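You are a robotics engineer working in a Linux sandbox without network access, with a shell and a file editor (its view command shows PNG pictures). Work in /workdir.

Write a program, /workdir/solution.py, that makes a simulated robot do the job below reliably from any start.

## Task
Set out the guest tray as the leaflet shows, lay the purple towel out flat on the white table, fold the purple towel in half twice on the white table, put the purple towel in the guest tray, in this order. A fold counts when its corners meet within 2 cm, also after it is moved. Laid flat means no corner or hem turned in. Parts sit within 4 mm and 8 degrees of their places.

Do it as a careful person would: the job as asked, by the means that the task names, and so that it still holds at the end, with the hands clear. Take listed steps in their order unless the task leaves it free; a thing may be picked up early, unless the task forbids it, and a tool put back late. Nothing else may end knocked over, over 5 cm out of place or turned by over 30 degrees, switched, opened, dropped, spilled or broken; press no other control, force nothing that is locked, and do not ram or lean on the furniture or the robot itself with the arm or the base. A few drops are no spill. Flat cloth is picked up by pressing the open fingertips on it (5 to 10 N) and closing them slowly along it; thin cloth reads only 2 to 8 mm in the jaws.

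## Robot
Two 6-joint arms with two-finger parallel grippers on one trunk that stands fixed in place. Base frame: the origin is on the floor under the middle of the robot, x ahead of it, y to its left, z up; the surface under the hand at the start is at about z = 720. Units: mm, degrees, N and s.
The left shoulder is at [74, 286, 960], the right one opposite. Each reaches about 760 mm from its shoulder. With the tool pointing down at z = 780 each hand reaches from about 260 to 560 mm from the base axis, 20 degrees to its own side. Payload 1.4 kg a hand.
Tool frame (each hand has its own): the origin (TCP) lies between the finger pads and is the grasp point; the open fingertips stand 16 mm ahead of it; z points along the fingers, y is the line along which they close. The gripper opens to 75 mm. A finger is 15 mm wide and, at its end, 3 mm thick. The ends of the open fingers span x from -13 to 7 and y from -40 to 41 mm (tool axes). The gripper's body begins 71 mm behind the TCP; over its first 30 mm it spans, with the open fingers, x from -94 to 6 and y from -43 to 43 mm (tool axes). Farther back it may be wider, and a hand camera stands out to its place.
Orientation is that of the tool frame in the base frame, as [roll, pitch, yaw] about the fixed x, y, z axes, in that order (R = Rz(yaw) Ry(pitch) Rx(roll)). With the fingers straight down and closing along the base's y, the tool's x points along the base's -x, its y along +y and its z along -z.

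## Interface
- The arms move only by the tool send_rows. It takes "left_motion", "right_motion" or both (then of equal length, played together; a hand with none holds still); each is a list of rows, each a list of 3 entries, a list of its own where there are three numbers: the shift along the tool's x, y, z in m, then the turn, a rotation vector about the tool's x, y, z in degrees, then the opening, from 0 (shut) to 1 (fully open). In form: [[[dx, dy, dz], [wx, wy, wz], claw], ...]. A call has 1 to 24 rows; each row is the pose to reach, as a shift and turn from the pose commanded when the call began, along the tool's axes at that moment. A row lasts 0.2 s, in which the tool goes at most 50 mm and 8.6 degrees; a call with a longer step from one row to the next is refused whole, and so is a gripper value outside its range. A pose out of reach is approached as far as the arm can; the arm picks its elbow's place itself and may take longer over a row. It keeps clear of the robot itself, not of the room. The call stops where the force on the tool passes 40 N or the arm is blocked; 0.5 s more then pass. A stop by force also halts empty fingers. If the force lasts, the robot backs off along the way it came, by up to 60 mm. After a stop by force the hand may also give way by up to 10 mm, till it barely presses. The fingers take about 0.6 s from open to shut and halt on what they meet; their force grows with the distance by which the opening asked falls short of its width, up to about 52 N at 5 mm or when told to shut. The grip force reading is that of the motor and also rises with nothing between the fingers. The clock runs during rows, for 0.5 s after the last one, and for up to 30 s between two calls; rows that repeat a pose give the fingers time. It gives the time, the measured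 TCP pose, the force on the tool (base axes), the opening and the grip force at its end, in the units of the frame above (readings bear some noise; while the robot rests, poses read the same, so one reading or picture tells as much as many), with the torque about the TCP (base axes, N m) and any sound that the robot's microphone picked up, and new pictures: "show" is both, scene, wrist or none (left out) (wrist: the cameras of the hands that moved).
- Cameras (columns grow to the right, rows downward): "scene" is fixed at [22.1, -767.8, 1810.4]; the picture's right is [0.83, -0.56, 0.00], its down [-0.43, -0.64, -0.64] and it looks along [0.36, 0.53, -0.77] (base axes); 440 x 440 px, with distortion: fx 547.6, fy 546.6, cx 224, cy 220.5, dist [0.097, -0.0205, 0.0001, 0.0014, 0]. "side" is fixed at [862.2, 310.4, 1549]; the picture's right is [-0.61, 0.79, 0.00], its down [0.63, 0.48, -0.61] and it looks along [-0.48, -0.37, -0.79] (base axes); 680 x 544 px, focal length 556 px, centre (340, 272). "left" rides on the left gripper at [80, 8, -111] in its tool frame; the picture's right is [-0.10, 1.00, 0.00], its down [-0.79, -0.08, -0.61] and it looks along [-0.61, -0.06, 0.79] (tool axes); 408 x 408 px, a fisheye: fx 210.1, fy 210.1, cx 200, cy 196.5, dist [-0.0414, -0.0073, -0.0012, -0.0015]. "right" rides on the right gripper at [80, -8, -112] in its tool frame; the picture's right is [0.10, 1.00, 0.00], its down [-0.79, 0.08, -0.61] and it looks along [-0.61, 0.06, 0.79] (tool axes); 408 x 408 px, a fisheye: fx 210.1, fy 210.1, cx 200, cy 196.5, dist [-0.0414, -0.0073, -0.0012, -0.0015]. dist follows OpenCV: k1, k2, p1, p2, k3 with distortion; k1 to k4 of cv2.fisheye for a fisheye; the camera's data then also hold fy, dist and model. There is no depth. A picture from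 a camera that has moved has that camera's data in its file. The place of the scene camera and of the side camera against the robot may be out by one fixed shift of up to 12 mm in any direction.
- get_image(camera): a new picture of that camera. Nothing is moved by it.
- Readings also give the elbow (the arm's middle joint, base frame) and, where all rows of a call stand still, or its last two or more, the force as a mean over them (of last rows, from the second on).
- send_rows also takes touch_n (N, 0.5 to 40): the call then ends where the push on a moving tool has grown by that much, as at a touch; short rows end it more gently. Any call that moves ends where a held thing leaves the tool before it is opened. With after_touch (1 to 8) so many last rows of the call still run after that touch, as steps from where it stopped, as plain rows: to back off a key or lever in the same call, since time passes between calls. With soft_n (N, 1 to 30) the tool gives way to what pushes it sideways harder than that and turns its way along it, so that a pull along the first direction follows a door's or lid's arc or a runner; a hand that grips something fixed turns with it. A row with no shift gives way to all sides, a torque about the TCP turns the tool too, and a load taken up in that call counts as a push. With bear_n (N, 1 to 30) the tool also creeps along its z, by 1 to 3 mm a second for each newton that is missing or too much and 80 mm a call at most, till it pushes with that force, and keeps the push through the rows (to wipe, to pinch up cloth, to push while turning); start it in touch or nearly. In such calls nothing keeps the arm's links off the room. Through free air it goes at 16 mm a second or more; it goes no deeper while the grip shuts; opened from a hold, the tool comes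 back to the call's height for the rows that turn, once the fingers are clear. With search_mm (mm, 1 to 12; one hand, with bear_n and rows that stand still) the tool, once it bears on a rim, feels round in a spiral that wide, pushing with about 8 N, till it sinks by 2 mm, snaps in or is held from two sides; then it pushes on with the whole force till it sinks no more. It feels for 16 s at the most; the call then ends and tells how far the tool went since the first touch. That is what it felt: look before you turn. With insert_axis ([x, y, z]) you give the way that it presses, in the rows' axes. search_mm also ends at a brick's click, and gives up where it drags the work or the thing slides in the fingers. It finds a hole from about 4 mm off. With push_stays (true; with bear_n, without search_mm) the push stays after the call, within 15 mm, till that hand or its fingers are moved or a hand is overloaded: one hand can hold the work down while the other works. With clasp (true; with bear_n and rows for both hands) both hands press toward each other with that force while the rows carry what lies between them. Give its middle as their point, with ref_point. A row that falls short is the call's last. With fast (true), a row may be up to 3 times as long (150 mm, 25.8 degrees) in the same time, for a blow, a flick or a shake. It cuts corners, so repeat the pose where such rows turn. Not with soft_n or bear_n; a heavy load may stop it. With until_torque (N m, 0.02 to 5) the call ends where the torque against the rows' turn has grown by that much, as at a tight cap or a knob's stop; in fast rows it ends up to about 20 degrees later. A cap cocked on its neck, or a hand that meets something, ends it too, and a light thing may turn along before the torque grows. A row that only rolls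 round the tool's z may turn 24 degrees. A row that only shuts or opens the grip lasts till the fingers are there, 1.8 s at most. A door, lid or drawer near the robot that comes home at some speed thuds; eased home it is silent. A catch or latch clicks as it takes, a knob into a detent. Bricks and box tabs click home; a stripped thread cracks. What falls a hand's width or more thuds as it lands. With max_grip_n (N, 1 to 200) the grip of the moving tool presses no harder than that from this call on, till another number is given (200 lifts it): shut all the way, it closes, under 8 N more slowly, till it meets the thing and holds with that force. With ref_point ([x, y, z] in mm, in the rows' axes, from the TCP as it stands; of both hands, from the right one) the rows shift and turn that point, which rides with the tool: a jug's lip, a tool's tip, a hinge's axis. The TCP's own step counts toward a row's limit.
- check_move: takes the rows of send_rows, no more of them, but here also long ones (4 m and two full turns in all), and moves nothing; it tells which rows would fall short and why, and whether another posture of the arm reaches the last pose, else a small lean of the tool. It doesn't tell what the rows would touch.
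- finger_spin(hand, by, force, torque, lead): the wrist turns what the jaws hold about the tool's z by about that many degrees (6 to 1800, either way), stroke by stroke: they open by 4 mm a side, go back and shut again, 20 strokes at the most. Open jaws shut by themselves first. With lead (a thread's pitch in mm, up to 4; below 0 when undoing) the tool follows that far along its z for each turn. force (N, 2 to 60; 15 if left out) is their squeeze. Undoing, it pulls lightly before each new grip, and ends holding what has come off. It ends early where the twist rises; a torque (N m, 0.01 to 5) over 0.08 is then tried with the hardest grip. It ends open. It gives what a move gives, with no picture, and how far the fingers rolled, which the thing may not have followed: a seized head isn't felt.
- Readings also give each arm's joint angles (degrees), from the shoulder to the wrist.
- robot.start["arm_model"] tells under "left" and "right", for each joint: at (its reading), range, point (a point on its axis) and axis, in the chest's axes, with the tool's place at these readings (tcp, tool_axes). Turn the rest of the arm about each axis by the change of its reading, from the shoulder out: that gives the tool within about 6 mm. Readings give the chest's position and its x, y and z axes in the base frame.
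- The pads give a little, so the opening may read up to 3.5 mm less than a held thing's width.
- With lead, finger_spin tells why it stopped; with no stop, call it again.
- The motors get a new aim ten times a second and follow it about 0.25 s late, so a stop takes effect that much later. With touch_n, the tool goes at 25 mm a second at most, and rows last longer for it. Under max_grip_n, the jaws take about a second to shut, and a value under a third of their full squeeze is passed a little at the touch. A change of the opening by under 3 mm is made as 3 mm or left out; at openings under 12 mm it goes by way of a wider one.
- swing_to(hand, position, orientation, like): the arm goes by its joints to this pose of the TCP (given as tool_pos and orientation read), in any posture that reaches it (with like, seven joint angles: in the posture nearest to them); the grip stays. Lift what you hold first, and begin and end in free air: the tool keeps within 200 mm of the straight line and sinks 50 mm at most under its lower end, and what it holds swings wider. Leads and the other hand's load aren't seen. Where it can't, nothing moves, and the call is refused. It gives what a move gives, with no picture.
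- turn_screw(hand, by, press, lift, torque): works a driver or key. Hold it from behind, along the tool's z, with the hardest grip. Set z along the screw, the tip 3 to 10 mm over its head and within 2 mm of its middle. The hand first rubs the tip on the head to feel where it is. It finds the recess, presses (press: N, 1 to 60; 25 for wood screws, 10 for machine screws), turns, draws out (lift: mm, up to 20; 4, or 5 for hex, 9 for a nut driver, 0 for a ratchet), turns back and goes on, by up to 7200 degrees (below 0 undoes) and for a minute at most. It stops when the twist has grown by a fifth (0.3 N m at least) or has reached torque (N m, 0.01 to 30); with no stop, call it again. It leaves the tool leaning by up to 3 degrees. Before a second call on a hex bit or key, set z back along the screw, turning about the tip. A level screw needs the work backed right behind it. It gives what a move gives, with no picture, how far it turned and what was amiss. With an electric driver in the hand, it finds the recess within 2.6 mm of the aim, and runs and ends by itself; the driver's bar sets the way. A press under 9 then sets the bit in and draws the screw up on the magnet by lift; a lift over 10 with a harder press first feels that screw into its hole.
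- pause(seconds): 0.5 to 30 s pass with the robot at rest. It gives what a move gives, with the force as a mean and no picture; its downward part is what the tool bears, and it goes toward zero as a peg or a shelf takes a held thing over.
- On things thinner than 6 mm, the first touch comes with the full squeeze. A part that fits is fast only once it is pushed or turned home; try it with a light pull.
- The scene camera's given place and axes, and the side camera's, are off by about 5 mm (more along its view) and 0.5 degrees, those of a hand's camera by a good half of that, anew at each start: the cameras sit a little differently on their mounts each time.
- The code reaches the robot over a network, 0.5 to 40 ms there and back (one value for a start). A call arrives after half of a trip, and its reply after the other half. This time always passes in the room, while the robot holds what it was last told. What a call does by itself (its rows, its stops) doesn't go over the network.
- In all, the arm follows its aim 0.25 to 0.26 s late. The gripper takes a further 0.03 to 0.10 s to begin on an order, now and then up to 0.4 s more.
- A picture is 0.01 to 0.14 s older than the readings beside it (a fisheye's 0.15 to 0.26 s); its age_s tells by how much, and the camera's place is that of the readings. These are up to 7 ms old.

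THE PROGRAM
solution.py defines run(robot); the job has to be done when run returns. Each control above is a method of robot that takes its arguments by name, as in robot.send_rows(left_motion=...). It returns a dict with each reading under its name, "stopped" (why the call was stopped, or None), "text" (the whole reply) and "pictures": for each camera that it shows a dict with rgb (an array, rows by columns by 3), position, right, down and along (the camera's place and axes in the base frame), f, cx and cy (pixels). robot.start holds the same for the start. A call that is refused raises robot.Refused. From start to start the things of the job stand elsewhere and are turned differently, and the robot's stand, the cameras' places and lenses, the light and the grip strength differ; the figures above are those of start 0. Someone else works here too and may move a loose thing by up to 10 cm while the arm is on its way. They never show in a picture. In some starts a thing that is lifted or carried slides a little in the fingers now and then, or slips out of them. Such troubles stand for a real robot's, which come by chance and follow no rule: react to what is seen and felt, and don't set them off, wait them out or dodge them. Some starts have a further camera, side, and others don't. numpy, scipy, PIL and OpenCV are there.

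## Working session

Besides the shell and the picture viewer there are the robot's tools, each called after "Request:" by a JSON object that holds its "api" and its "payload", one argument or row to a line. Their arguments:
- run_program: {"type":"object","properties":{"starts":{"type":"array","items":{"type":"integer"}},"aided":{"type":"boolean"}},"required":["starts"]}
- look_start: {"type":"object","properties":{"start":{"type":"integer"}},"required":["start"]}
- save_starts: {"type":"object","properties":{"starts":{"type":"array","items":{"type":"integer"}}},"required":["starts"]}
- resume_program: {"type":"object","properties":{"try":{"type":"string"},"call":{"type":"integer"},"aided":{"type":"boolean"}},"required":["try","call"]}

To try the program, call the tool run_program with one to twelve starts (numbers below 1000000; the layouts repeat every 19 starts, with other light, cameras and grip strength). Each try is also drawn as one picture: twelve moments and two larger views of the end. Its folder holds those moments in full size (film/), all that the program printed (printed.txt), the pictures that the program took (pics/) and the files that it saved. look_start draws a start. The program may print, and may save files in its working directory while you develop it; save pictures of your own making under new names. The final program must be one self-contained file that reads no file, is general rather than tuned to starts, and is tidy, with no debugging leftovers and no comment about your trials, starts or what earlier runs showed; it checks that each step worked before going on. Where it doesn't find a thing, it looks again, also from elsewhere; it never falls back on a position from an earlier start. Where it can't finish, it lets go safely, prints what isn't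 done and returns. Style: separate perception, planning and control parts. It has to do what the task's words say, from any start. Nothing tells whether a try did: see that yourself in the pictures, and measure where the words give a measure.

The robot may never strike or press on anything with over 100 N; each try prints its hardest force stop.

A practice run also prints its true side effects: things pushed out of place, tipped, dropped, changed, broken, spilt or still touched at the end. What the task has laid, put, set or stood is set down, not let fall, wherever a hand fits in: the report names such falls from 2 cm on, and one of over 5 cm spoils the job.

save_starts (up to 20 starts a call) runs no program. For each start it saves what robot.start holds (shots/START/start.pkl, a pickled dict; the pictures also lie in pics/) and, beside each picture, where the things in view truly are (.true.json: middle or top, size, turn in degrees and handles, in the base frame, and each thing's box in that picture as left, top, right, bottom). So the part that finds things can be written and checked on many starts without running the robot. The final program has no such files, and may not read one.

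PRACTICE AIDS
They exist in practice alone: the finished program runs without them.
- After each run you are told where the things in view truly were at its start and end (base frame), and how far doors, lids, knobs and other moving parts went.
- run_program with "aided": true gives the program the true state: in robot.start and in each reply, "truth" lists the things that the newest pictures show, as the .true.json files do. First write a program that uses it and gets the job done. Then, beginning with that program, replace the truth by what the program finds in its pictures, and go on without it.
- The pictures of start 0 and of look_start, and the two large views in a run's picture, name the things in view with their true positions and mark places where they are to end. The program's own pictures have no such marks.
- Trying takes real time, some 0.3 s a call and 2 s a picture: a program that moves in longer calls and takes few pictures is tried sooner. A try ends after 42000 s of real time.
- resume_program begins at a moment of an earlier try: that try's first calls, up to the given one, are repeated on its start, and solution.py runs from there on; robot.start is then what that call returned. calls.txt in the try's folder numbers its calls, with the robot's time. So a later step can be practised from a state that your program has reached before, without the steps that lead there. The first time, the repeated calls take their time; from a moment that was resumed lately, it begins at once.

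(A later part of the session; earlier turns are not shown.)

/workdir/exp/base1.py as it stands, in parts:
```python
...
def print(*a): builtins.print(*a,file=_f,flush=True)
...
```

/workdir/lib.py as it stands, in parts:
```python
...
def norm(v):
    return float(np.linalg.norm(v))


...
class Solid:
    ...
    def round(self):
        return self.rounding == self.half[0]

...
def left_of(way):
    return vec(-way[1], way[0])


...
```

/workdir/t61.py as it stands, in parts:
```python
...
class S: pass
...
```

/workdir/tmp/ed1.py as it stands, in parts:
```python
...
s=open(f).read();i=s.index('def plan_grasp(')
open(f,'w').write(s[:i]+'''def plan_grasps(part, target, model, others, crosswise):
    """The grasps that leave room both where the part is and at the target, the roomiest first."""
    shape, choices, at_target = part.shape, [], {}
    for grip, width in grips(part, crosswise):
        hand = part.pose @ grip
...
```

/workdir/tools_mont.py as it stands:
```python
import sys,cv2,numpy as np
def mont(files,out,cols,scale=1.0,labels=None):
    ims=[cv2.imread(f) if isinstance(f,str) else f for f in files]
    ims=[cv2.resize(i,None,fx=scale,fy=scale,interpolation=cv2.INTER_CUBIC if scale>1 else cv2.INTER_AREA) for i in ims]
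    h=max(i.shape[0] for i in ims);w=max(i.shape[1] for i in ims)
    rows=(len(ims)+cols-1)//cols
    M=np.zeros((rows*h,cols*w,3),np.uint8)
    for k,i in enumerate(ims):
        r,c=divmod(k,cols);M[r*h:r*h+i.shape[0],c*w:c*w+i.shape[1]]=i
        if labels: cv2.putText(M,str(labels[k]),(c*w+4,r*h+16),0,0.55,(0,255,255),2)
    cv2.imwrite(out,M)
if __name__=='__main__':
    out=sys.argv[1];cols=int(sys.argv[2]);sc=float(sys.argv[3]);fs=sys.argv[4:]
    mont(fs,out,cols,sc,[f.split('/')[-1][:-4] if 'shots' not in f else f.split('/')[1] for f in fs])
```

```bash
cd /workdir; cat src/i_towel_plan.py; cat t125.py; cat t121.py
```

```text
# =============================================================================
# Planning: the towel
# =============================================================================


def turned(way, degrees):
    return turn([0, 0, degrees])[:2, :2] @ way


class Workplace:
    """Where the towel is worked on: left of the board, clear of the robot, in reach of both hands."""

    def __init__(self, board):
        self.board_side = board.p[1] + BOARD_HALF[1]
        self.right = float(np.clip(20.0, self.board_side + 45, self.board_side + 100))
        self.middle = self.right + TOWEL_WIDTH / 2
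        self.near = max(240.0, board.p[0] - BOARD_HALF[0] - 10)
        self.far = 682.0
        self.turned = vec(428.0, self.middle - 20)
        self.right_hand_far = self.board_side < 25
        self.stacked = vec(self.near + (115 if self.right_hand_far else 130), max(self.board_side + 118, 75.0))
        self.stacked_heading = -15.0 if self.right_hand_far else 15.0
        self.viewpoints = {1: (340, 520), 2: (350, 480), 4: (405,)}
        self.bounds = vec(130.0, self.board_side - 120), vec(800.0, self.board_side + 520)


class Pull:
    """Fingertips pressed on the cloth draw it along. They begin at `start`, and each leg adds stations."""

    def __init__(self, start, yaw):
        self.stations = [(start, yaw)]

    def by(self, shift, swing=0.0):
        start, yaw = self.stations[-1]
        count = math.ceil(max(norm(shift) / 45, abs(swing) / 12))
        self.stations += [(start + shift * k / count, yaw + swing * k / count) for k in range(1, count + 1)]
        return self

    def around(self, lever, swing):
        """Swings about the point that lies `lever` from the fingers."""
        start, yaw = self.stations[-1]
        for angle in np.linspace(0, swing, math.ceil(abs(swing) / 12) + 1)[1:]:
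            self.stations.append((start + lever - turned(lever, angle), yaw + angle))
        return self

    def poses(self, model, z):
        poses = []
        for place, yaw in self.stations:
            clear_of_body = min(0.0, (place[0] - 295) * 0.3) * max(0.0, math.cos(math.radians(yaw)))
            poses.append(tips_level_at(model, at_height(place, z), yaw, clear_of_body))
        return poses

    def room(self, model):
        return min(model.room(pose) for pose in self.poses(model, TABLE))


def flattening_pulls(towel, place):
    """Pulls that take the towel further toward lying flat in its place, the best first; none once it does."""
    far, near = (towel.far_right + towel.far_left) / 2, (towel.near_right + towel.near_left) / 2
    far_way = -left_of(unit(towel.far_left - towel.far_right))
    near_way = -left_of(unit(towel.near_left - towel.near_right))
    slack = TOWEL_LENGTH - towel.lengths
    misplaced = (min(towel.near_right[0], towel.near_left[0]) < 218 or towel.near_right[0] > place.near + 75
                 or abs(heading(near_way)) > 14 or not -30 < near[1] - place.middle < 45)
    if slack.max() < 14 and not misplaced:
        return []
    ends = [(far - far_way * 22, far_way, vec(place.far - 22, place.middle + 10)),
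            (near + near_way * 22, near_way, vec(place.near + 10, place.middle))]
    to_place = [Pull(start, heading(way)).by(end - start, -heading(way)) for start, way, end in ends[0 if place.far - far[0] > 30 else 1:]]
    if slack.min() > 40 or misplaced:
        return to_place
    side = towel.left * (1 if slack[1] > slack[0] else -1)
    pulls = []
    for aside in (80, 40):
        for corners, way, limit in (((towel.near_right, towel.near_left), -towel.ahead, place.near + 10),
                                    ((towel.far_right, towel.far_left), towel.ahead, place.far - 22)):
            along = unit(corners[1] - corners[0]) * np.sign(side @ towel.left)
            start = (corners[0] + corners[1]) / 2 + along * aside - way * 22
            length = min(slack.max() + 25, (limit - start[0]) / way[0])
            pulls += [(length * share + aside / 4, Pull(start, heading(towel.ahead)).by(way * length * share))
                      for share in (1.0, 0.7) if length * share > 15]
    return [pull for _, pull in sorted(pulls, key=lambda pull: -pull[0])] + to_place


def tow(towel, swing, target):
    """The pull that turns the towel by `swing` and takes its middle nearest to the target.

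    Drawn by one edge, the cloth follows like a trailer: it stays flat, and turns about a point beyond its middle.
    The pressed hand trails its aim, which counts in a pull that is nearly straight.
    """
    choices = []
    for way, half in zip((towel.ahead, towel.left, -towel.ahead, -towel.left), np.tile(towel.half, 2)):
        hitch = half - 30
        if hitch < 55 and abs(swing) > 20:
            continue
        pivot = 0.32 * norm(towel.half) ** 2 / hitch
        rest = target - towel.middle - pivot * (turned(way, swing) - way)
        drawn = way * np.clip(rest @ way, 0, 140)
        lag = way * (15.0 if abs(swing) < 15 and norm(drawn) > 4 else 0.0)
        yaw = wrap(heading(way) + swing / 2 + 20, 180) - 20 - swing / 2
        choices.append((norm(rest - drawn), Pull(towel.middle + way * hitch, yaw).by(drawn + lag).around(-way * (hitch + pivot), swing)))
    return min(choices, key=lambda choice: choice[0])[1]


def next_turn(towel, place, leeway):
    """The pull that takes the doubled towel further toward lying with its hems on the right; None once it does."""
    across_stripes = towel.ahead if towel.hems[0] else towel.left
    swing = -45 - wrap(heading(across_stripes) + 45, 180)
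    if abs(swing) > 65:
        return tow(towel, swing / 2, towel.middle + vec(38 if swing < 0 else -5, 90))
    off = towel.middle - place.turned
    near = min(towel.near_left[0], towel.near_right[0])
    if max(abs(swing) - 14, 262 - near, off[0] - 50, abs(off[1]) - 38) < leeway:
        return None
    return tow(towel, swing, place.turned)


def next_stack_turn(towel, place, leeway):
    """The pull that takes the folded towel further toward lying with its hems farthest; None once it does."""
    across_stripes = towel.ahead if towel.hems[0] else towel.left
    swing = 45 - wrap(heading(across_stripes) - place.stacked_heading + 45, 180)
    if abs(swing) > 50:
        return tow(towel, swing / 2, place.stacked + vec(25, 25))
    off = towel.middle - place.stacked
    if max(abs(swing) - 9, abs(off[0] - 7) - 18, abs(off[1] - 3) - 19) < leeway:
        return None
    return tow(towel, swing, place.stacked)


@dataclass(eq=False)
class End:
    """A corner of the towel beside which a hand pinches, and how the hand stands there."""

    arm: object
    corner: np.ndarray
    flank: int              # 1 for a corner on the left, -1 on the right
    yaw: float
    lean: float
    inset: float            # from the corner along the edge to the fingers
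    least: float            # the opening at which the fingers hold every layer
    tilt: float = 0.0       # lowers the finger that stands on the table
    tip_over: float = 0.0   # more tilt that keeps it there while the fingers shut
    inward: int = 1         # 1 at the near edge, -1 at the far one
    drift: float = 0.0      # how far to the left of its goal the corner is aimed
    short: float = 0.0      # how far before its goal the hand stops
    goal: np.ndarray = None
    pinched: Pose = None


class Edge:
    """The towel is pinched beside two corners: one finger stands on the table and one on the cloth, `bite`
    from the edge, and they shut on the tuck that rises between them."""

    def __init__(self, towel, layers, ends, bite, opening):
        self.layers, self.ends, self.bite, self.opening = layers, ends, bite, opening
        self.arms, self.hems, self.way = [end.arm for end in ends], towel.hems, towel.ahead
        self.top = TABLE + layers * LAYER
        self.follow, self.force, self.pace = opening / 4, 8.0, 8.0

    def side(self, end):
        return left_of(self.way) * end.flank

    def inward(self, end):
        return self.way * end.inward

    def yaw(self, end):
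        return heading(self.way) + end.yaw

    def pinch_pose(self, end, shut=False):
        middle = end.corner + self.inward(end) * (self.bite - self.opening / 2 + shut * self.follow) - self.side(end) * end.inset
        level = TABLE + 1 + 0.42 * self.opening * math.sin(math.radians(end.tilt))
        tilt = self.inward(end) * (end.tilt + shut * end.tip_over)
        return tips_level_at(end.arm.model, at_height(middle, level), self.yaw(end), end.lean, tilt)

    def shut_pose(self, end):
        """Where the hand goes while it shuts, from the height at which it has come to stand."""
        return self.pinch_pose(end, True).shifted(UP * (end.arm.stand.p[2] - self.pinch_pose(end).p[2]))


class Fold(Edge):
    """The near edge is lifted and laid over onto the far edge. Its tucks unroll the way that it is carried."""

    length = hover = line = sweep = None

    @property
    def free(self):
        return self.length / 2 - self.bite

    def raised(self, middle):
        """Poses that lift the edge and draw the rest of the cloth till its middle is near the fold's line."""
        middle = middle + self.way * (self.line - middle[0]) / self.way[0]
        span = norm(self.ends[0].arm.tip[:2] - self.ends[1].arm.tip[:2]) + sum(end.inset for end in self.ends)
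        poses = {}
        for end in self.ends:
            place = middle - self.way * 38 + self.side(end) * (span / 2 - end.inset)
            end.goal = place + self.way * (self.length / 2 + 38) + self.side(end) * end.inset
            high = tips_at(end.arm.model, at_height(place, TABLE + 1.42 * self.free - 19), self.yaw(end), end.lean)
            poses[end.arm] = [end.arm.pose.shifted(UP * 30), high]
        return poses

    def square_to_goals(self):
        self.way = left_of(unit(self.ends[0].goal - self.ends[1].goal))

    def to_go(self, end):
        return (end.goal - end.arm.tip[:2]) @ self.way

    def pose(self, end, short, height):
        place = end.goal - self.way * short - self.side(end) * end.inset + left_of(self.way) * end.drift
        return tips_at(end.arm.model, at_height(place, self.top + height), self.yaw(end), end.lean)

    def arc(self, end, slack=0.0):
        """Keeps the lifted cloth just slack enough that the fold doesn't roll beyond the middle."""
        heights = np.linspace(self.free, self.hover, 4)
        return [self.pose(end, height + self.bite + spare + slack, height) for height, spare in zip(heights, (22, 4, -8, -17))]


class FirstFold(Fold):
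    """Hem onto hem. The upper layer becomes the inside of the second fold and has the shorter way round it,
    so its right corner is laid a little inside the lower one."""

    length, hover, line, sweep = TOWEL_LENGTH, 58.0, 292.0, 15.0

    def __init__(self, towel, left, right):
        super().__init__(towel, 1, [End(right, towel.near_right, -1, 90.0, 12.0, 30.0, 1.5, drift=19.5, short=-14.5),
                                    End(left, towel.near_left, 1, 90.0, 0.0, 20.0, 1.5, drift=-1.0, short=-12.0)], 30.0, 48.0)

    def shortfall(self, end, stripe):
        """By how much the hovering hem would miss its goal: by the hand's place, and by the stripe behind it."""
        by_hand = self.to_go(end) - (43.0 if end.flank > 0 else 55.0)
        if stripe is None:
            return by_hand
        trust, bulge = (0.85, 7.0) if end.flank > 0 else (0.4, 3.0)
        return by_hand + trust * (stripe - 2 * STRIPE_PITCH - bulge - by_hand)


class SecondFold(Fold):
    """Across the doubled towel, whose hems lie on the right. The hands lean apart to fit beside each other.
    A wide, slow pinch well in from the hems takes both layers alike, so that neither hangs slack."""

    length, hover, line, sweep = TOWEL_WIDTH, 48.0, 312.0, 25.0

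    def __init__(self, towel, left, right):
        super().__init__(towel, 2, [End(right, towel.near_right, -1, 90.0, 25.0, 37.0, 5.0, tilt=6.0, drift=-2.0, short=48.5),
                                    End(left, towel.near_left, 1, 90.0, -20.0, 26.0, 5.0, tilt=6.0, drift=-1.0, short=47.5)], 54.0, 68.0)
        self.follow, self.pace = 24.0, 5.5

    def arc(self, end, slack=0.0):
        return super().arc(end, slack + (3.0 if end.flank > 0 else 8.0))


class Carry(Edge):
    """The folded towel is pinched at both its ends beside its open side, and carried between the hands like a
    stretcher. Only its closed side hangs down, so the layers can't shift at the corners.

    It is lifted toward that side and set down away from it, so that what hangs always trails. The hands lean
    apart to keep one's wrist clear of the other's forearm; the right one stands up again beside the bottles.
    """

    INSET, TILT = 42.0, 7.0
    HANGING = TOWEL_WIDTH / 2 - INSET
    FIRST_TOUCH, REST = -68.0, 72.0 - INSET

    def __init__(self, towel, place, bay, left, right):
        leans = ((12, 27, 8), (25, 35, 35)) if place.right_hand_far else ((28, 32, 8), (20, 25, 22))
        self.leans = dict(zip((right, left), leans))
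        ends = [End(arm, towel.far_left, 1, yaw, self.leans[arm][0], self.INSET, 6.0, tilt=13.0, tip_over=15.0, inward=-1) if far else
                End(arm, towel.near_left, 1, yaw, self.leans[arm][0], self.INSET, 6.0, tilt=5.0 if arm is left else 9.0)
                for arm, yaw, far in ((right, 90.0, place.right_hand_far), (left, -90.0, not place.right_hand_far))]
        super().__init__(towel, 4, ends, 47.0, 60.0)
        self.follow = (self.opening - 12) * 0.45
        self.bay, self.span = bay, None
        self.hem_end = min(ends, key=lambda end: end.inward)

    def under_hems(self):
        end = self.hem_end
        return np.array([end.corner + self.inward(end) * u - self.side(end) * v for u in range(15, 50, 5) for v in range(8, 24, 5)])

    def held(self, end, point, yaw, lean, reach=tips_at):
        return reach(end.arm.model, point, yaw + end.yaw, lean, direction(yaw) * end.inward * self.TILT)

    def in_bay(self, end, along, height, spread=0.0):
        """The hand over the bay, from where the towel first touches (1) to where it rests (0)."""
        point = self.bay.outward((-end.inward * (self.span / 2 + spread), self.REST + along * (self.FIRST_TOUCH - self.REST), height))
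        _, carrying, resting = self.leans[end.arm]
        return self.held(end, point, self.bay.yaw, resting + along * (carrying - resting), tips_at if along > 0.5 else tips_level_at)

    def way_over(self):
        tips = {end: end.pinched.outward(UP * FINGERTIP) for end in self.ends}
        self.span = -sum(tip[:2] @ self.inward(end) for end, tip in tips.items())
        ways = {}
        for end in self.ends:
            lifts = [at_height(-self.side(end) * aside, up) * self.HANGING for aside, up in ((0.22, 0.55), (0.5, 0.85), (0.75, 1.2), (0.75, 1.65))]
            leans = np.linspace(lean_of(end.pinched), self.leans[end.arm][1], len(lifts))
            ways[end.arm] = [self.held(end, tips[end] + lift, heading(self.way), lean) for lift, lean in zip(lifts, leans)]
            ways[end.arm].append(self.in_bay(end, 1.0, 1.5 * self.HANGING))
        return ways

    def way_down(self):
        return {end.arm: [self.in_bay(end, along, up * self.HANGING) for along, up in ((1.0, 1.05), (0.62, 0.72), (0.25, 0.4), (0.0, 0.2))]
                for end in self.ends}

    def at_rest(self, spread=0.0):
        return {end.arm: self.in_bay(end, 0.0, 7.0, spread) for end in self.ends}


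def at_level(pose, z):
    return Pose(at_height(pose.p, z), pose.R)
import sys,re,glob,numpy as np,pickle
from dbg import *
for run in sys.argv[1:]:
  for fn in sorted(glob.glob(f'runs/{run}_start*/out.txt')):
    o=open(fn).read();m=list(re.finditer(r'seat soap \[',o))[0];L=o[:m.start()].split('\n')
    i=max(k for k,l in enumerate(L) if ' load ' in l);hand=([l for l in L if 'plan soap hand' in l] or ['hand ?'])[-1].split('hand')[1][:8]
    D=[re.search(r'down (\S+) (\S+) (\S+)',l).groups() for l in L[i:] if ' down ' in l]
    op=[l for l in L[i:] if ' open ' in l][0]
    lg=logs(fn.split('/')[1]);T={}
    for _,_,r in lg:
        for t in r.get('truth',[]):T[t['name']]=t
    c=lambda n:np.array(T[n]['centre'][:2],float)
    print(run,fn[-11:-8],hand,*[f'{a}{b}F{eval(c_)[2]}' for a,b,c_ in D],op.split('|')[1][:32],o[m.end():m.end()+14],'s-dish',c('guest soap')-c('china soap dish'),'s-tray',(c('guest soap')-c('bamboo guest tray')-(-63.8,-114.2)).round(1))
from dbg import *
import sys,re,glob
R=[]
for run0 in sys.argv[1:]:
  for d in sorted(glob.glob(f'runs/{run0}_start*')):
    run=d[5:];out=open(f'{d}/out.txt').read()
    a=re.search(r'#(\d+) .*TOWEL FLAT',out);b=re.search(r'#(\d+) .*TOWEL FOLD1 (\[\[.*?\]\])',out)
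    if not b: continue
    F=np.array(eval(b[2]),float);S=out[a.start():b.start()].split('\n');A=[v for v in seen(run) if int(a[1])<v.n<=int(b[1])]
    v=[v for v in A if v.side=='right'][-1];l=[w for w in A if w.side=='left' and w.n==v.n+1][0];C=np.array(v.truth['purple towel']['own_corners'])
    left=unit((C[1]-C[0])[:2]);tip=v.pose.outward((0,0,16));lt=l.pose.outward((0,0,16))
    g=[m for m in S if ' goal ' in m][-2];est=g.split(' goal ')[1].split(' ');est=np.array(eval(est[1] if est[1]!='None' else est[0]),float)
    low=np.array(eval(re.findall(r'\[.*?\]',[m for m in S if ' low ' in m][0])[0]))
    w=re.findall(r'\] (\S+) \|',[m for m in S if 'pinched' in m][-1])
    drift={'046':9,'047':16}[run0];bb=(F[3]-F[0])[:2]@unit((F[1]-F[0])[:2])
    row=[bb-drift,(tip-C[3])[:2]@left,(C[3]-tip)[2],(est-C[0,:2])@left,low[1],(C[2]-C[3])[:2]@left,(C[1]-C[0])[:2]@left,(F[2]-F[1])[:2]@left,(C[2]-lt)[:2]@left,float(w[0]),F[3,2]-F[0,2]];R.append(row)
    print(run[:3],run[-3:],'b-drift %3.0f | inhand %2.0f z %3.0f goalerr %2.0f low %2.0f hemspan %.0f base %.0f Lres %2.0f Linhand %2.0f w %.1f z %.0f'%tuple(row))
R=np.array(R);print(np.corrcoef(R.T)[0].round(2),R.std(0))
for cols in ([1],[3],[1,3],[1,3,4],[1,2,3,4],[1,3,4,7]):
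    X=np.c_[np.ones(len(R)),R[:,cols]];c=np.linalg.lstsq(X,R[:,0],rcond=None)[0];print(cols,c.round(2),(R[:,0]-X@c).std().round(1))
```

```bash
cd /workdir; python t125.py 045 051; sed -i "s/{'046':9,'047':16}/{'046':9,'047':16,'051':19.5,'052':19.5,'053':19.5}/" t121.py; python t121.py 047 051
```

```text
045 171  -92 0 7 1.2[-44,-8]F0 -1.3[-39,-12]F4  err [-1,-2,-1] seat [-3,1,0] ti -34,-8,-25] 0. s-dish [-3.  2.] s-tray [-3.2  1.2]
045 172  -89 0 7 2.2[-17,-8]F0 -0.5[-4,9]F5  err [1,-2,-1] seat [-1,3,0] til -8,14,-22] 1.6 s-dish [-1.  2.] s-tray [-1.2  3.2]
045 173  -92 0 7 2.7[-18,0]F0 0.9[-8,3]F6  err [0,-2,1] seat [-1,3,0] tilt -13,18,-16] 2. s-dish [-2.  2.] s-tray [-1.2  3.2]
045 174  -91 24  2.4[-30,5]F0 -1.3[-35,9]F6  err [0,-2,-1] seat [-3,3,0] til -32,18,-15] 0. s-dish [-2.  3.] s-tray [-3.2  3.2]
045 175  -92 0 7 2.7[-13,-3]F1 -0.7[-15,-1]F5  err [-1,-1,-1] seat [-1,1,0] ti -10,-2,-24] 0. s-dish [-2.  0.] s-tray [-1.2  1.2]
045 176  87 24 6 2.0[-16,10]F0 -1.3[-13,8]F2  err [-1,-2,0] seat [-1,2,0] til -13,14,-27] 2. s-dish [-2.  1.] s-tray [-1.2  2.2]
045 177  -93 0 7 1.2[-26,2]F0 -1.2[-19,3]F5  err [0,-1,-1] seat [-2,2,0] til -22,4,-14] 1.4 s-dish [-3.  2.] s-tray [-2.2  2.2]
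045 178  -91 0 7 2.1[-14,-7]F0 -0.6[-18,-7]F5  err [0,-2,-1] seat [-2,2,0] til -19,-2,-20] 1. s-dish [-3.  3.] s-tray [-2.2  2.2]
045 179  -95 16  2.0[-25,0]F0 -0.3[-26,1]F6  err [-1,-3,0] seat [-1,3,0] til -7,26,-16] 1.3 s-dish [-2.  2.] s-tray [-1.2  3.2]
045 180  -79 8 6 0.2[-28,1]F0 -3.2[-18,4]F3  err [-1,-1,-3] seat [-1,1,0] ti -16,-2,-26] 2. s-dish [0. 1.] s-tray [-1.2  1.2]
045 181  -91 32  2.9[-23,12]F0 0.8[-26,11]F6  err [-1,2,1] seat [-1,-1,0] til -24,5,-12] 1.8 s-dish [-1. -1.] s-tray [-1.2 -0.8]
045 182  -92 0 7 3.1[0,-4]F1 -0.8[-13,-3]F4  err [1,-2,-1] seat [-2,2,0] til -18,3,-22] 1.8 s-dish [-2.  1.] s-tray [-2.2  2.2]
051 190  -92 0 7 2.9[-8,-6]F0 0.3[-5,-6]F5  err [0,0,0] seat [-1,0,0] tilt  -10,-14,-23] 1 s-dish [-1.  1.] s-tray [-1.2  0.2]
051 191  -91 0 7 2.0[-7,0]F0 0.3[-11,-1]F6  err [0,0,1] seat [-1,0,0] tilt  -12,-12,-19] 1 s-dish [-2.  0.] s-tray [-1.2  0.2]
051 192  -91 0 7 1.6[-21,-1]F0 2.8[-12,-1]F-1 -0.7[9,2]F5  err [2,1,0] seat [2,0,0] tilt 0 30,-13,-22] 0. s-dish [ 2. -1.] s-tray [1.8 0.2]
051 193  -92 24  0.1[-51,19]F2 0.2[-49,19]F0 -0.5[-43,15]F9  err [-1,-1,0] seat [1,0,0] tilt 10,-23,-20] 1. s-dish [0. 1.] s-tray [0.8 0.2]
051 194  -92 0 7 1.6[-29,1]F0 1.0[-32,-4]F0 -1.7[-24,-4]F6  err [1,-1,-1] seat [0,0,0] tilt 8,-13,-25] 1.8 s-dish [ 1. -1.] s-tray [0.8 0.2]
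051 195  -91 0 7 4.0[0,6]F0 1.0[-8,6]F5  err [1,0,1] seat [-1,0,0] tilt  -7,-14,-24] 2. s-dish [-2. -1.] s-tray [-1.2  0.2]
051 197  88 0 75 1.7[-15,-6]F1 1.7[-11,-8]F0 0.1[-18,-8]F7  err [0,0,0] seat [0,0,0] tilt 0 -3,-20,-27] 1. s-dish [-1.  1.] s-tray [-0.2  0.2]
051 199  -78 24  2.3[-6,8]F0 -1.6[-6,12]F4  err [1,1,-1] seat [-1,0,0] tilt -18,7,-17] 0.9 s-dish [0. 1.] s-tray [-1.2  0.2]
051 200  -90 1 7 4.0[-12,6]F1 4.2[11,1]F0 4.3[24,-6]F-1 0.3[-5,3]F4  err [0,-1,0] seat [-1,1,0] tilt -10,-8,-22] 1. s-dish [-2.  0.] s-tray [-1.2  1.2]
051 205  -92 24  2.8[-20,-1]F-1 2.4[-26,8]F0 2.8[-26,6]F0 -0.6[-2,5]F4  err [-1,-2,0] seat [4,1,0] tilt 19,-4,-6] 0.3  s-dish [3. 2.] s-tray [3.8 1.2]
051 206  88 0 75 1.8[-30,-11]F1 1.1[-43,-19]F0 1.7[-25,-14]F0 -1.0[-12,-12]F5  err [0,0,-1] seat [3,1,0] tilt  37,-6,-26] 0.5 s-dish [3. 3.] s-tray [2.8 2.2]
051 208  -6 0 75 1.4[-30,-9]F0 3.1[-4,-2]F0 2.2[-18,-9]F-1 1.2[-19,-6]F7  err [0,2,1] seat [-1,-2,0] tilt -9,-23,-18] 1. s-dish [-2. -1.] s-tray [-1.2 -1.8]
047 171 b-drift -10 | inhand 32 z  -9 goalerr -0 low  1 hemspan 245 base 269 Lres -12 Linhand 15 w 7.1 z 17
047 172 b-drift  -4 | inhand 28 z  -7 goalerr -2 low  0 hemspan 241 base 270 Lres -3 Linhand 14 w 4.3 z 14
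047 173 b-drift   3 | inhand 19 z -11 goalerr -1 low -1 hemspan 229 base 268 Lres -6 Linhand 11 w 4.2 z 9
047 174 b-drift  -5 | inhand 28 z  -2 goalerr -1 low  1 hemspan 239 base 271 Lres -2 Linhand  5 w 8.2 z 13
047 175 b-drift  -2 | inhand 28 z  -8 goalerr -0 low  1 hemspan 242 base 271 Lres -2 Linhand 11 w 4.2 z 15
047 176 b-drift  -8 | inhand 31 z  -1 goalerr -0 low  0 hemspan 237 base 271 Lres -3 Linhand  7 w 7.0 z 16
047 177 b-drift  -4 | inhand 30 z  -5 goalerr  0 low  0 hemspan 240 base 271 Lres -6 Linhand 11 w 7.2 z 15
047 178 b-drift  -0 | inhand 21 z -12 goalerr -4 low  0 hemspan 235 base 270 Lres -6 Linhand 12 w 4.0 z 10
047 179 b-drift  -0 | inhand 26 z  -3 goalerr -1 low -1 hemspan 238 base 270 Lres -5 Linhand  2 w 6.5 z 13
047 180 b-drift  -7 | inhand 15 z -18 goalerr -3 low  0 hemspan 235 base 270 Lres -6 Linhand 13 w 4.0 z 11
047 181 b-drift  -6 | inhand 23 z  -4 goalerr -1 low  0 hemspan 236 base 270 Lres -3 Linhand 10 w 4.2 z 14
047 182 b-drift   0 | inhand 21 z  -9 goalerr -0 low  0 hemspan 229 base 269 Lres -4 Linhand  5 w 4.2 z 13
051 190 b-drift -10 | inhand 32 z -11 goalerr  0 low  1 hemspan 242 base 269 Lres -4 Linhand 16 w 8.1 z 14
051 191 b-drift   0 | inhand 18 z -14 goalerr -2 low  0 hemspan 228 base 270 Lres -8 Linhand 11 w 3.7 z 13
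051 192 b-drift -10 | inhand 26 z  -6 goalerr -3 low  0 hemspan 232 base 271 Lres -2 Linhand  8 w 4.2 z 16
051 193 b-drift  -4 | inhand 31 z  -0 goalerr  0 low  0 hemspan 235 base 270 Lres -6 Linhand  8 w 8.3 z 14
051 194 b-drift  -6 | inhand 29 z  -6 goalerr -0 low -1 hemspan 238 base 270 Lres -2 Linhand 10 w 7.8 z 14
051 195 b-drift   1 | inhand 26 z  -5 goalerr  0 low  0 hemspan 232 base 269 Lres -6 Linhand  7 w 4.0 z 14
051 197 b-drift  -7 | inhand 19 z -15 goalerr -5 low  1 hemspan 235 base 269 Lres -3 Linhand 12 w 3.9 z 11
051 199 b-drift -10 | inhand 22 z -17 goalerr -3 low  0 hemspan 231 base 269 Lres -3 Linhand  9 w 7.8 z 16
051 200 b-drift   1 | inhand 20 z  -7 goalerr -1 low  0 hemspan 228 base 270 Lres -5 Linhand  5 w 4.0 z 12
051 205 b-drift  -3 | inhand 23 z  -8 goalerr -0 low  1 hemspan 234 base 269 Lres -6 Linhand 11 w 7.5 z 14
051 206 b-drift  -5 | inhand 16 z -15 goalerr -4 low  1 hemspan 240 base 270 Lres -1 Linhand 22 w 4.2 z 11
051 208 b-drift  -8 | inhand 26 z -13 goalerr -3 low  0 hemspan 239 base 271 Lres -1 Linhand 16 w 5.1 z 12
[ 1.  -0.3  0.1  0.1 -0.3 -0.5 -0.2 -0.2 -0.3 -0.5 -0.5] [4.  5.1 4.9 1.5 0.6 4.7 0.9 2.5 4.3 1.7 2. ]
[1] [ 2.4 -0.3] 3.7
[3] [-3.9  0.4] 3.9
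[1, 3] [12.1 -0.6  1.6] 3.2
[1, 3, 4] [11.2 -0.5  1.4 -1.6] 3.1
[1, 2, 3, 4] [16.9 -0.7  0.3  1.  -1.1] 2.9
[1, 3, 4, 7] [ 9.6 -0.5  1.3 -1.6 -0.2] 3.0
```

```bash
cd /workdir; python t45.py 051; python t118.py 051; python t119.py 051; cat t45.py; cat t118.py
```

```text
(u hemward, v outward, z) bottom to top
190 w8.1/3.1 1:[3,-4,7|1,10,14] w7.8/8.8 F[3,0,5|1,5,13|-5,-6,24]=13 S[2,0,6|-3,6,11|-5,-7,24]=13 w10.1/8.8 E[-3,2,5|-4,12,11|-4,-1,24]=13
191 w3.7/5.4 1:[6,-8,5|2,20,13] w6.8/8.8 F[5,-4,5|4,-2,12|4,-2,23]=6 S[5,-2,5|1,1,12|0,2,23]=6 w10.2/12.2 E[-2,-3,6|-2,5,12|-3,10,21]=13
192 w4.2/2.8 1:[-1,-2,6|-3,9,16] w8.3/8.0 F[0,0,6|-2,3,11|3,-17,23]=21 S[-1,0,6|-2,3,11|-3,-16,22]=19 w13.7/11.0 E[-5,5,4|-10,10,12|5,-7,11]=23
193 w8.3/2.9 1:[5,-6,5|0,15,14] w8.6/8.3 F[4,-3,5|-1,3,11|1,3,20]=8 S[2,-4,6|0,-2,12|2,-3,19]=4 w11.9/10.4 E[-3,9,9|-3,13,15|0,16,22]=16
194 w7.8/3.0 1:[4,-2,4|1,13,14] w7.3/8.1 F[3,0,5|1,-1,11|-1,-15,21]=16 S[2,2,5|0,0,11|-3,-12,21]=15 w12.2/10.8 E[1,5,5|0,5,11|-3,-2,18]=8
195 w4.0/3.0 1:[4,-6,5|3,21,14] w7.6/8.4 F[3,-1,5|4,5,10|-2,8,25]=10 S[2,-2,5|4,4,11|-1,9,22]=11 w11.4/9.2 E[-2,9,3|0,18,9|-2,26,22]=26
197 w3.9/3.2 1:[-3,-3,6|1,13,11] w7.3/8.3 F[-5,3,5|0,0,15|-1,-7,23]=11 S[-6,2,5|-4,1,14|0,-5,26]=9 w8.5/12.7 E[-6,6,5|-6,5,12|-7,2,18]=8
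199 w7.8/8.3 1:[3,-3,5|-1,9,16] w8.0/8.7 F[1,1,5|-1,2,15|0,-12,23]=14 S[0,2,6|-3,3,14|2,-10,21]=14 w8.8/11.2 E[-8,6,5|-9,6,14|-7,-6,19]=12
200 w4.0/3.2 1:[0,-5,6|-2,20,12] w7.7/8.5 F[-1,1,6|1,0,12|-2,2,20]=4 S[-2,2,6|-1,3,12|-2,4,18]=4 w11.7/12.4 E[-14,8,5|-11,11,10|-6,13,19]=16
205 w7.5/7.5 1:[1,-6,6|-4,16,14] w7.8/8.0 F[-1,2,6|1,-8,12|1,-16,23]=18 S[-2,4,5|-2,-7,12|0,-16,26]=20 w11.0/12.0 E[-7,6,3|-2,-3,13|-5,0,22]=10
206 w4.2/5.3 1:[2,-1,5|2,15,11] w7.2/8.0 F[2,2,6|3,5,13|4,-13,21]=18 S[0,3,6|-2,7,13|5,-8,20]=17 w10.3/10.3 E[-1,6,6|-2,12,15|-2,-2,27]=14
208 w5.1/3.0 1:[-5,-1,7|-1,11,12] w6.9/8.3 F[-6,4,6|-5,8,16|-4,-12,24]=20 S[-7,3,6|-9,8,15|-2,-10,23]=19 w11.4/11.7 E[-5,3,5|-6,7,17|-4,-8,20]=15
051 190 b 11 u  1 in 36 bite 49 z 731 F 10 w [7.8] c0 [ 25  17 -11] c3 [ 17  -2 -43] | c0  -6 c3   5 S 22 top 767
051 191 b 19 u  1 in 35 bite 48 z 728 F 13 w [6.8] c0 [ 23   9 -13] c3 [ 13   1 -39] | c0  -2 c3  -2 S 19 top 766
051 192 b  9 u -3 in 36 bite 45 z 729 F 11 w [8.3] c0 [22 18 -9] c3 [ 12  -4 -42] | c0 -17 c3   3 S 29 top 763
051 193 b 14 u -2 in 35 bite 50 z 729 F 10 w [8.6] c0 [ 21   8 -17] c3 [ 11  -1 -40] | c0   3 c3   3 S 14 top 762
051 194 b 13 u  2 in 38 bite 44 z 731 F  9 w [7.3] c0 [ 22  14 -15] c3 [ 18  -5 -42] | c0 -15 c3  -1 S 27 top 767
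051 195 b 20 u  3 in 33 bite 50 z 727 F 14 w [7.6] c0 [ 24   8 -11] c3 [ 15  -2 -43] | c0   8 c3   5 S 17 top 760
051 197 b 13 u  1 in 33 bite 46 z 726 F 13 w [7.3] c0 [ 23  14 -10] c3 [ 10   3 -42] | c0  -7 c3   0 S 20 top 764
051 199 b  8 u -1 in 35 bite 50 z 728 F  8 w [8.0] c0 [24 19 -9] c3 [ 15   4 -42] | c0 -12 c3   2 S 22 top 759
051 200 b 19 u -2 in 33 bite 49 z 728 F 11 w [7.7] c0 [ 23   6 -10] c3 [ 12   1 -39] | c0   2 c3   0 S 17 top 763
051 205 b 15 u -3 in 36 bite 48 z 730 F  9 w [7.8] c0 [28 15 -9] c3 [ 14  -3 -39] | c0 -16 c3  -8 S 23 top 761
051 206 b 14 u  0 in 35 bite 47 z 728 F 10 w [7.2] c0 [ 18  15 -16] c3 [ 14   1 -42] | c0 -13 c3   5 S 32 top 763
051 208 b 10 u -1 in 35 bite 46 z 729 F 12 w [6.9] c0 [ 21  17 -11] c3 [ 11   3 -41] | c0 -12 c3   8 S 30 top 770
051 190 L u[2 -1 -7] v[0 7 -6] outline[-15 6] tip[-22 -34] z728 F11 >[-45 -34] z732 F9 w8.8 peel 0 u[-33 -36 -46 -66] z[52 62 82 83]
051 191 L u[4 1 0] v[-3 1 2] outline[1 -1] tip[-24 -41] z723 F10 >[-41 -41] z725 F10 w12.2 peel 0 u[-39 -39 -33 -52] z[46 58 68 95]
051 192 R u[-1 -3 1] v[0 2 -16] outline[-19 1] tip[-22 -42] z730 F8 >[-37 -39] z734 F9 w13.7 peel 0 u[-26 -29 -38 -40] z[60 72 88 98]
051 193 R u[3 1 3] v[-3 -2 -2] outline[1 -3] tip[-22 -45] z731 F9 >[-34 -42] z732 F8 w11.9 peel 0 u[-29 -27 -29 -28] z[61 72 81 88]
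051 194 R u[1 0 1] v[3 0 -12] outline[-3 -11] tip[-18 -52] z732 F8 >[-34 -46] z733 F9 w12.2 peel 0 u[-17 -17 -20 -38] z[59 66 76 103]
051 195 R u[2 3 -3] v[-1 5 9] outline[2 8] tip[-20 -37] z730 F11 >[-33 -29] z730 F8 w11.4 peel 0 u[-40 -36 -28 -45] z[54 64 72 104]
051 197 L u[-5 -4 -1] v[3 2 -5] outline[2 -3] tip[-26 -43] z724 F10 >[-46 -44] z727 F10 w12.7 peel 0 u[-37 -34 -49 -59] z[45 59 81 87]
051 199 L u[0 -2 0] v[2 4 -10] outline[-14 4] tip[-23 -36] z727 F10 >[-47 -36] z733 F9 w11.2 peel 0 u[-45 -41 -50 -52] z[50 60 85 95]
051 200 R u[-2 -1 -3] v[2 3 4] outline[1 3] tip[-29 -39] z730 F12 >[-42 -35] z732 F11 w11.7 peel 0 u[-31 -36 -36 -52] z[54 61 71 101]
051 205 R u[-3 0 4] v[3 -7 -15] outline[-3 -12] tip[-19 -54] z730 F10 >[-34 -50] z733 F12 w11.0 peel 0 u[-14 -17 -38 -47] z[55 62 92 108]
051 206 L u[1 0 3] v[3 7 -9] outline[-14 5] tip[-16 -36] z726 F6 >[-41 -35] z732 F8 w10.3 peel 0 u[-40 -31 -47 -46] z[56 61 87 96]
051 208 L u[-6 -7 -5] v[5 10 -9] outline[-19 6] tip[-23 -35] z725 F7 >[-44 -36] z730 F8 w11.7 peel 0 u[-46 -43 -55 -53] z[51 60 88 94]
import sys,re,glob,numpy as np
def f(D): return str(np.round(D).astype(int).tolist()).replace(' ','').replace('],[','|').replace('[[','[').replace(']]',']')
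rows=[];show=sys.argv[2].split(',') if len(sys.argv)>2 else ['FOLD2','STACKED','END']
for fn in glob.glob(f'runs/{sys.argv[1]}_start*/out.txt'):
    o=[fn.split('start')[1][:-8].rjust(3)];W=[]
    for l in open(fn):
        if 'CRASH' in l or 'STOPPED' in l: o.append(l[-40:].strip())
        if ' pinched ' in l: W.append('/'.join(re.findall(r'\] (\S+) \|',l)))
        m=re.search(r'TOWEL (\w+) (\[\[.*?\]\])',l)
        if not m: continue
        C=np.array(eval(m[2]),float)
        if m[1]=='FOLD1':
            v=(C[1]-C[0])[:2];v/=np.linalg.norm(v);A=np.array([[v[1],-v[0],0],[v[0],v[1],0],[0,0,1]]).T
            o.append('w'+','.join(W)+' 1:'+f(np.array([C[2]-C[1],C[3]-C[0]])@A));W=[]
        elif m[1] in show:
            D=C[[1,2,3,0]]-C[1]
            D=D if m[1]!='FOLD2' else np.c_[-D[:,1],D[:,0],D[:,2]]
            H=np.linalg.norm(D[:,None,:2]-D[None,:,:2],axis=2)
            o.append(('w'+','.join(W)+' ')*bool(W)+m[1][0]+f(D[1:])+f'={H.max():.0f}');W=[]
    rows.append(' '.join(o))
print('(u hemward, v outward, z) bottom to top');print(*sorted(rows),sep='\n')
from dbg import *
import sys,re,glob
rows=[]
for run0 in sys.argv[1:]:
  for d in sorted(glob.glob(f'runs/{run0}_start*')):
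    run=d[5:];out=open(f'{d}/out.txt').read()
    a=re.search(r'#(\d+) .*TOWEL TURNED (\[\[.*?\]\])',out);b=re.search(r'#(\d+) .*TOWEL FOLD2 (\[\[.*?\]\])',out)
    if not b: continue
    T=np.array(eval(a[2]),float);F=np.array(eval(b[2]),float);S=out[a.start():b.start()].split('\n')
    V=[v for v in seen(run) if int(a[1])<v.n<=int(b[1]) and v.side=='right'];v=V[-1]
    C=np.array(v.truth['purple towel']['own_corners']);H=v.hand
    loc=(C-H.outward((0,0,16)))@H.R
    way=(T[1]-T[0])[:2];way/=np.linalg.norm(way);b0=(T[3]-T[0])[:2]@way;u0=-(T[3]-T[0])[:2]@left_of(way)
    P=[l for l in S if 'pinched' in l];w=[float(re.findall(r'\] (\S+) \|',l)[0]) for l in P]
    ip=next(i for i,l in enumerate(S) if 'pinched' in l);vec_=lambda l:[np.array(eval(x),float) for x in re.findall(r'(?<![\[,])\[-?\d+,-?\d+,-?\d+\]',l)]
    p0=vec_(S[ip-1]);rel=p0[0][:2]-T[0,:2]
    vv=F[:,0]-F[1,0];top=float(re.search(r'top (\S+)',out[b.start():])[1])
    print(run[:3],run[-3:],'b %2.0f u %2.0f in %2.0f bite %2.0f z %.0f F %2.0f'%(b0,u0,rel@left_of(way),rel@way+31,p0[0][2],p0[1][2]),'w',w,'c0',loc[0].round().astype(int),'c3',loc[3].round().astype(int),'| c0 %3.0f c3 %3.0f S %2.0f top %.0f'%(vv[0],vv[3],vv[3]-vv[0]+b0,top))
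```

```bash
cd /workdir; cat exp/e42.py; cat exp/e40.py; cat > t126.py <<'E'
from dbg import *
import sys,re,glob
R=[]
for run0 in sys.argv[1:]:
  for d in sorted(glob.glob(f'runs/{run0}_start*')):
    run=d[5:];out=open(f'{d}/out.txt').read()
    a=re.search(r'#(\d+) .*TOWEL TURNED (\[\[.*?\]\])',out);b=re.search(r'#(\d+) .*TOWEL FOLD2 (\[\[.*?\]\])',out)
    if not b: continue
    T=np.array(eval(a[2]),float);F=np.array(eval(b[2]),float);S=out[a.start():b.start()].split('\n')
    way=(T[1]-T[0])[:2];way/=np.linalg.norm(way);b0=(T[3]-T[0])[:2]@way;l0=(T[1]-T[2])[:2]@way
    ip=next(i for i,l in enumerate(S) if 'pinched' in l);vec_=lambda l:[np.array(eval(x),float) for x in re.findall(r'(?<![\[,])\[-?\d+,-?\d+,-?\d+\]',l)]
    p0=vec_(S[ip-1]);rel=p0[0][:2]-T[0,:2];ins=rel@left_of(way)
    vv=F[:,0]-F[1,0];H=np.linalg.norm(F[:,None,:2]-F[None,:,:2],axis=2).max()
    if 31<=ins<=41:
        R.append([b0,l0,ins,rel@way+31,vv[2],vv[3],vv[0],vv[3]-vv[0],H]);print(run[:3],run[-3:],'b %2.0f l %2.0f in %2.0f bite %2.0f | c2 %3.0f c3 %3.0f c0 %3.0f c3-c0 %3.0f gap %.0f'%tuple(R[-1]))
R=np.array(R);print(R.mean(0).round(1),R.std(0).round(1))
for y,name in ((4,'c2'),(5,'c3'),(6,'c0'),(7,'c3-c0')):
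  for cols in ([0],[0,1],[0,1,3]):
    X=np.c_[np.ones(len(R)),R[:,cols]];c=np.linalg.lstsq(X,R[:,y],rcond=None)[0];s=(R[:,y]-X@c).std();print(name,cols,c.round(2),s.round(1),(s*np.sqrt(np.diag(np.linalg.inv(X.T@X)))).round(2))
E
python t126.py 049 050 051
```

```text
import glob
def towel_only(robot):
    rec = Recorder(robot); REC[:] = [rec]; rec.fake = getattr(type(robot), 'fake', False)
    if rec.fake: fake_all(rec)
    body = Body(rec); scene = Scene(body); towel = TowelWork(body, scene); scene.get_ready()
    old = sorted(glob.glob(f'/workdir/runs/045_start{START}/state*.pkl'), key=lambda f: int(f.split('state')[-1][:-4]))
    if old and not rec.fake:
        S = pickle.load(open(old[0], 'rb')); m = body.right.model; say('inject', len(m.sightings), len(S['right'][6]), scene.first.p - S['tray'][0], scene.tray.p - scene.first.p)
        m.sightings = S['right'][6]; m.shift_sightings(scene.tray.p - S['tray'][0])
    return rec, body, scene, towel
def finish(rec, towel, *steps):
    try:
        for step in steps: step()
    except (Trouble, rec.Refused) as t: rec.mark('STOPPED', t); towel.let_go()
    rec.mark('DONE'); rec.flush_view()

# bite, opening, tilt, follow, pace, inset
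VAR = {'A': (54, 68, 6, 24, 5.5, 39), 'B': (54, 68, 6, 24, 5.5, 46), 'C': (47, 61, 7, 21, 5, 39)}
def experiment(robot):
    rec, body, scene, towel = towel_only(robot); name = list(VAR)[START % 3]; init = SecondFold.__init__
    def setup(edge, *a):
        init(edge, *a); edge.bite, edge.opening, tilt, edge.follow, edge.pace, inset = VAR[name]; edge.sweep = 15 + (edge.bite - 44)
        for e in edge.ends: e.tilt = tilt; e.short = edge.bite - (5 if e.flank < 0 else 6)
        edge.ends[0].inset = inset; trace('VARIANT', name)
    SecondFold.__init__ = setup
    finish(rec, towel, towel.lay_flat, towel.fold_twice, lambda: towel.stage('FOLD2'))
import glob
def towel_only(robot):
    rec = Recorder(robot); REC[:] = [rec]; rec.fake = getattr(type(robot), 'fake', False)
    if rec.fake: fake_all(rec)
    body = Body(rec); scene = Scene(body); towel = TowelWork(body, scene); scene.get_ready()
    old = sorted(glob.glob(f'/workdir/runs/045_start{START}/state*.pkl'), key=lambda f: int(f.split('state')[-1][:-4]))
    if old and not rec.fake:
        S = pickle.load(open(old[0], 'rb')); m = body.right.model; say('inject', len(m.sightings), len(S['right'][6]), scene.first.p - S['tray'][0], scene.tray.p - scene.first.p)
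        m.sightings = S['right'][6]; m.shift_sightings(scene.tray.p - S['tray'][0])
    return rec, body, scene, towel
def finish(rec, towel, *steps):
    try:
        for step in steps: step()
    except (Trouble, rec.Refused) as t: rec.mark('STOPPED', t); towel.let_go()
    rec.mark('DONE'); rec.flush_view()
def experiment(robot):
    rec, body, scene, towel = towel_only(robot)
    finish(rec, towel, towel.lay_flat, towel.fold_twice, towel.put_in_tray)
049 173 b 16 l  4 in 33 bite 46 | c2   1 c3   1 c0  -3 c3-c0   4 gap 7
049 176 b 17 l  4 in 33 bite 47 | c2  -2 c3   8 c0   9 c3-c0  -1 gap 11
049 182 b 16 l  3 in 34 bite 46 | c2   0 c3  -4 c0 -11 c3-c0   7 gap 13
050 173 b 12 l  3 in 38 bite 43 | c2   1 c3  -5 c0 -14 c3-c0   9 gap 16
050 174 b 11 l 16 in 39 bite 46 | c2 -11 c3 -11 c0 -22 c3-c0  11 gap 23
050 176 b 13 l  4 in 38 bite 42 | c2  -2 c3  -1 c0 -13 c3-c0  12 gap 14
050 177 b 11 l  3 in 38 bite 47 | c2   2 c3  -2 c0 -16 c3-c0  14 gap 18
050 179 b 14 l  6 in 34 bite 42 | c2  -4 c3 -12 c0 -31 c3-c0  19 gap 32
050 180 b 11 l  4 in 37 bite 46 | c2  -2 c3  -1 c0 -12 c3-c0  11 gap 12
050 182 b 17 l  1 in 36 bite 42 | c2   4 c3   4 c0   1 c3-c0   3 gap 5
051 190 b 11 l  4 in 36 bite 49 | c2   0 c3   5 c0  -6 c3-c0  11 gap 13
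051 191 b 19 l  8 in 35 bite 48 | c2  -4 c3  -2 c0  -2 c3-c0   0 gap 6
051 192 b  9 l  2 in 36 bite 45 | c2   0 c3   3 c0 -17 c3-c0  20 gap 21
051 193 b 14 l  6 in 35 bite 50 | c2  -3 c3   3 c0   3 c3-c0   0 gap 8
051 194 b 13 l  2 in 38 bite 44 | c2   0 c3  -1 c0 -15 c3-c0  14 gap 16
051 195 b 20 l  5 in 33 bite 50 | c2  -1 c3   5 c0   8 c3-c0  -3 gap 10
051 197 b 13 l  2 in 33 bite 46 | c2   3 c3   0 c0  -7 c3-c0   7 gap 11
051 199 b  8 l  2 in 35 bite 50 | c2   1 c3   2 c0 -12 c3-c0  14 gap 14
051 200 b 19 l  4 in 33 bite 49 | c2   1 c3   0 c0   2 c3-c0  -2 gap 4
051 205 b 15 l  5 in 36 bite 48 | c2   2 c3  -8 c0 -16 c3-c0   8 gap 18
051 206 b 14 l  0 in 35 bite 47 | c2   2 c3   5 c0 -13 c3-c0  18 gap 18
051 208 b 10 l  1 in 35 bite 46 | c2   4 c3   8 c0 -12 c3-c0  20 gap 20
[13.8  4.1 35.6 46.3 -0.4 -0.1 -9.   8.9 14. ] [3.3 3.2 1.9 2.3 3.2 5.3 9.6 7.1 6.5]
c2 [0] [-0.3 -0. ] 3.2 [3.  0.2]
c2 [0, 1] [ 2.3  0.1 -0.9] 1.3 [1.2 0.1 0.1]
c2 [0, 1, 3] [-2.3  0.1 -0.9  0.1] 1.3 [5.4 0.1 0.1 0.1]
c3 [0] [-1.7  0.1] 5.3 [4.9 0.3]
c3 [0, 1] [ 1.1  0.2 -1. ] 4.3 [4.  0.3 0.3]
c3 [0, 1, 3] [-40.3   0.1  -1.1   0.9] 3.7 [15.7  0.2  0.2  0.3]
c0 [0] [-34.2   1.8] 7.5 [6.9 0.5]
c0 [0, 1] [-32.4   1.9  -0.6] 7.2 [6.8 0.5 0.5]
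c0 [0, 1, 3] [-112.1    1.7   -0.8    1.8] 5.9 [25.1  0.4  0.4  0.5]
c3-c0 [0] [32.5 -1.7] 4.4 [4.1 0.3]
c3-c0 [0, 1] [33.5 -1.7 -0.4] 4.3 [4.  0.3 0.3]
c3-c0 [0, 1, 3] [71.8 -1.6 -0.3 -0.8] 3.8 [16.   0.2  0.2  0.3]
```

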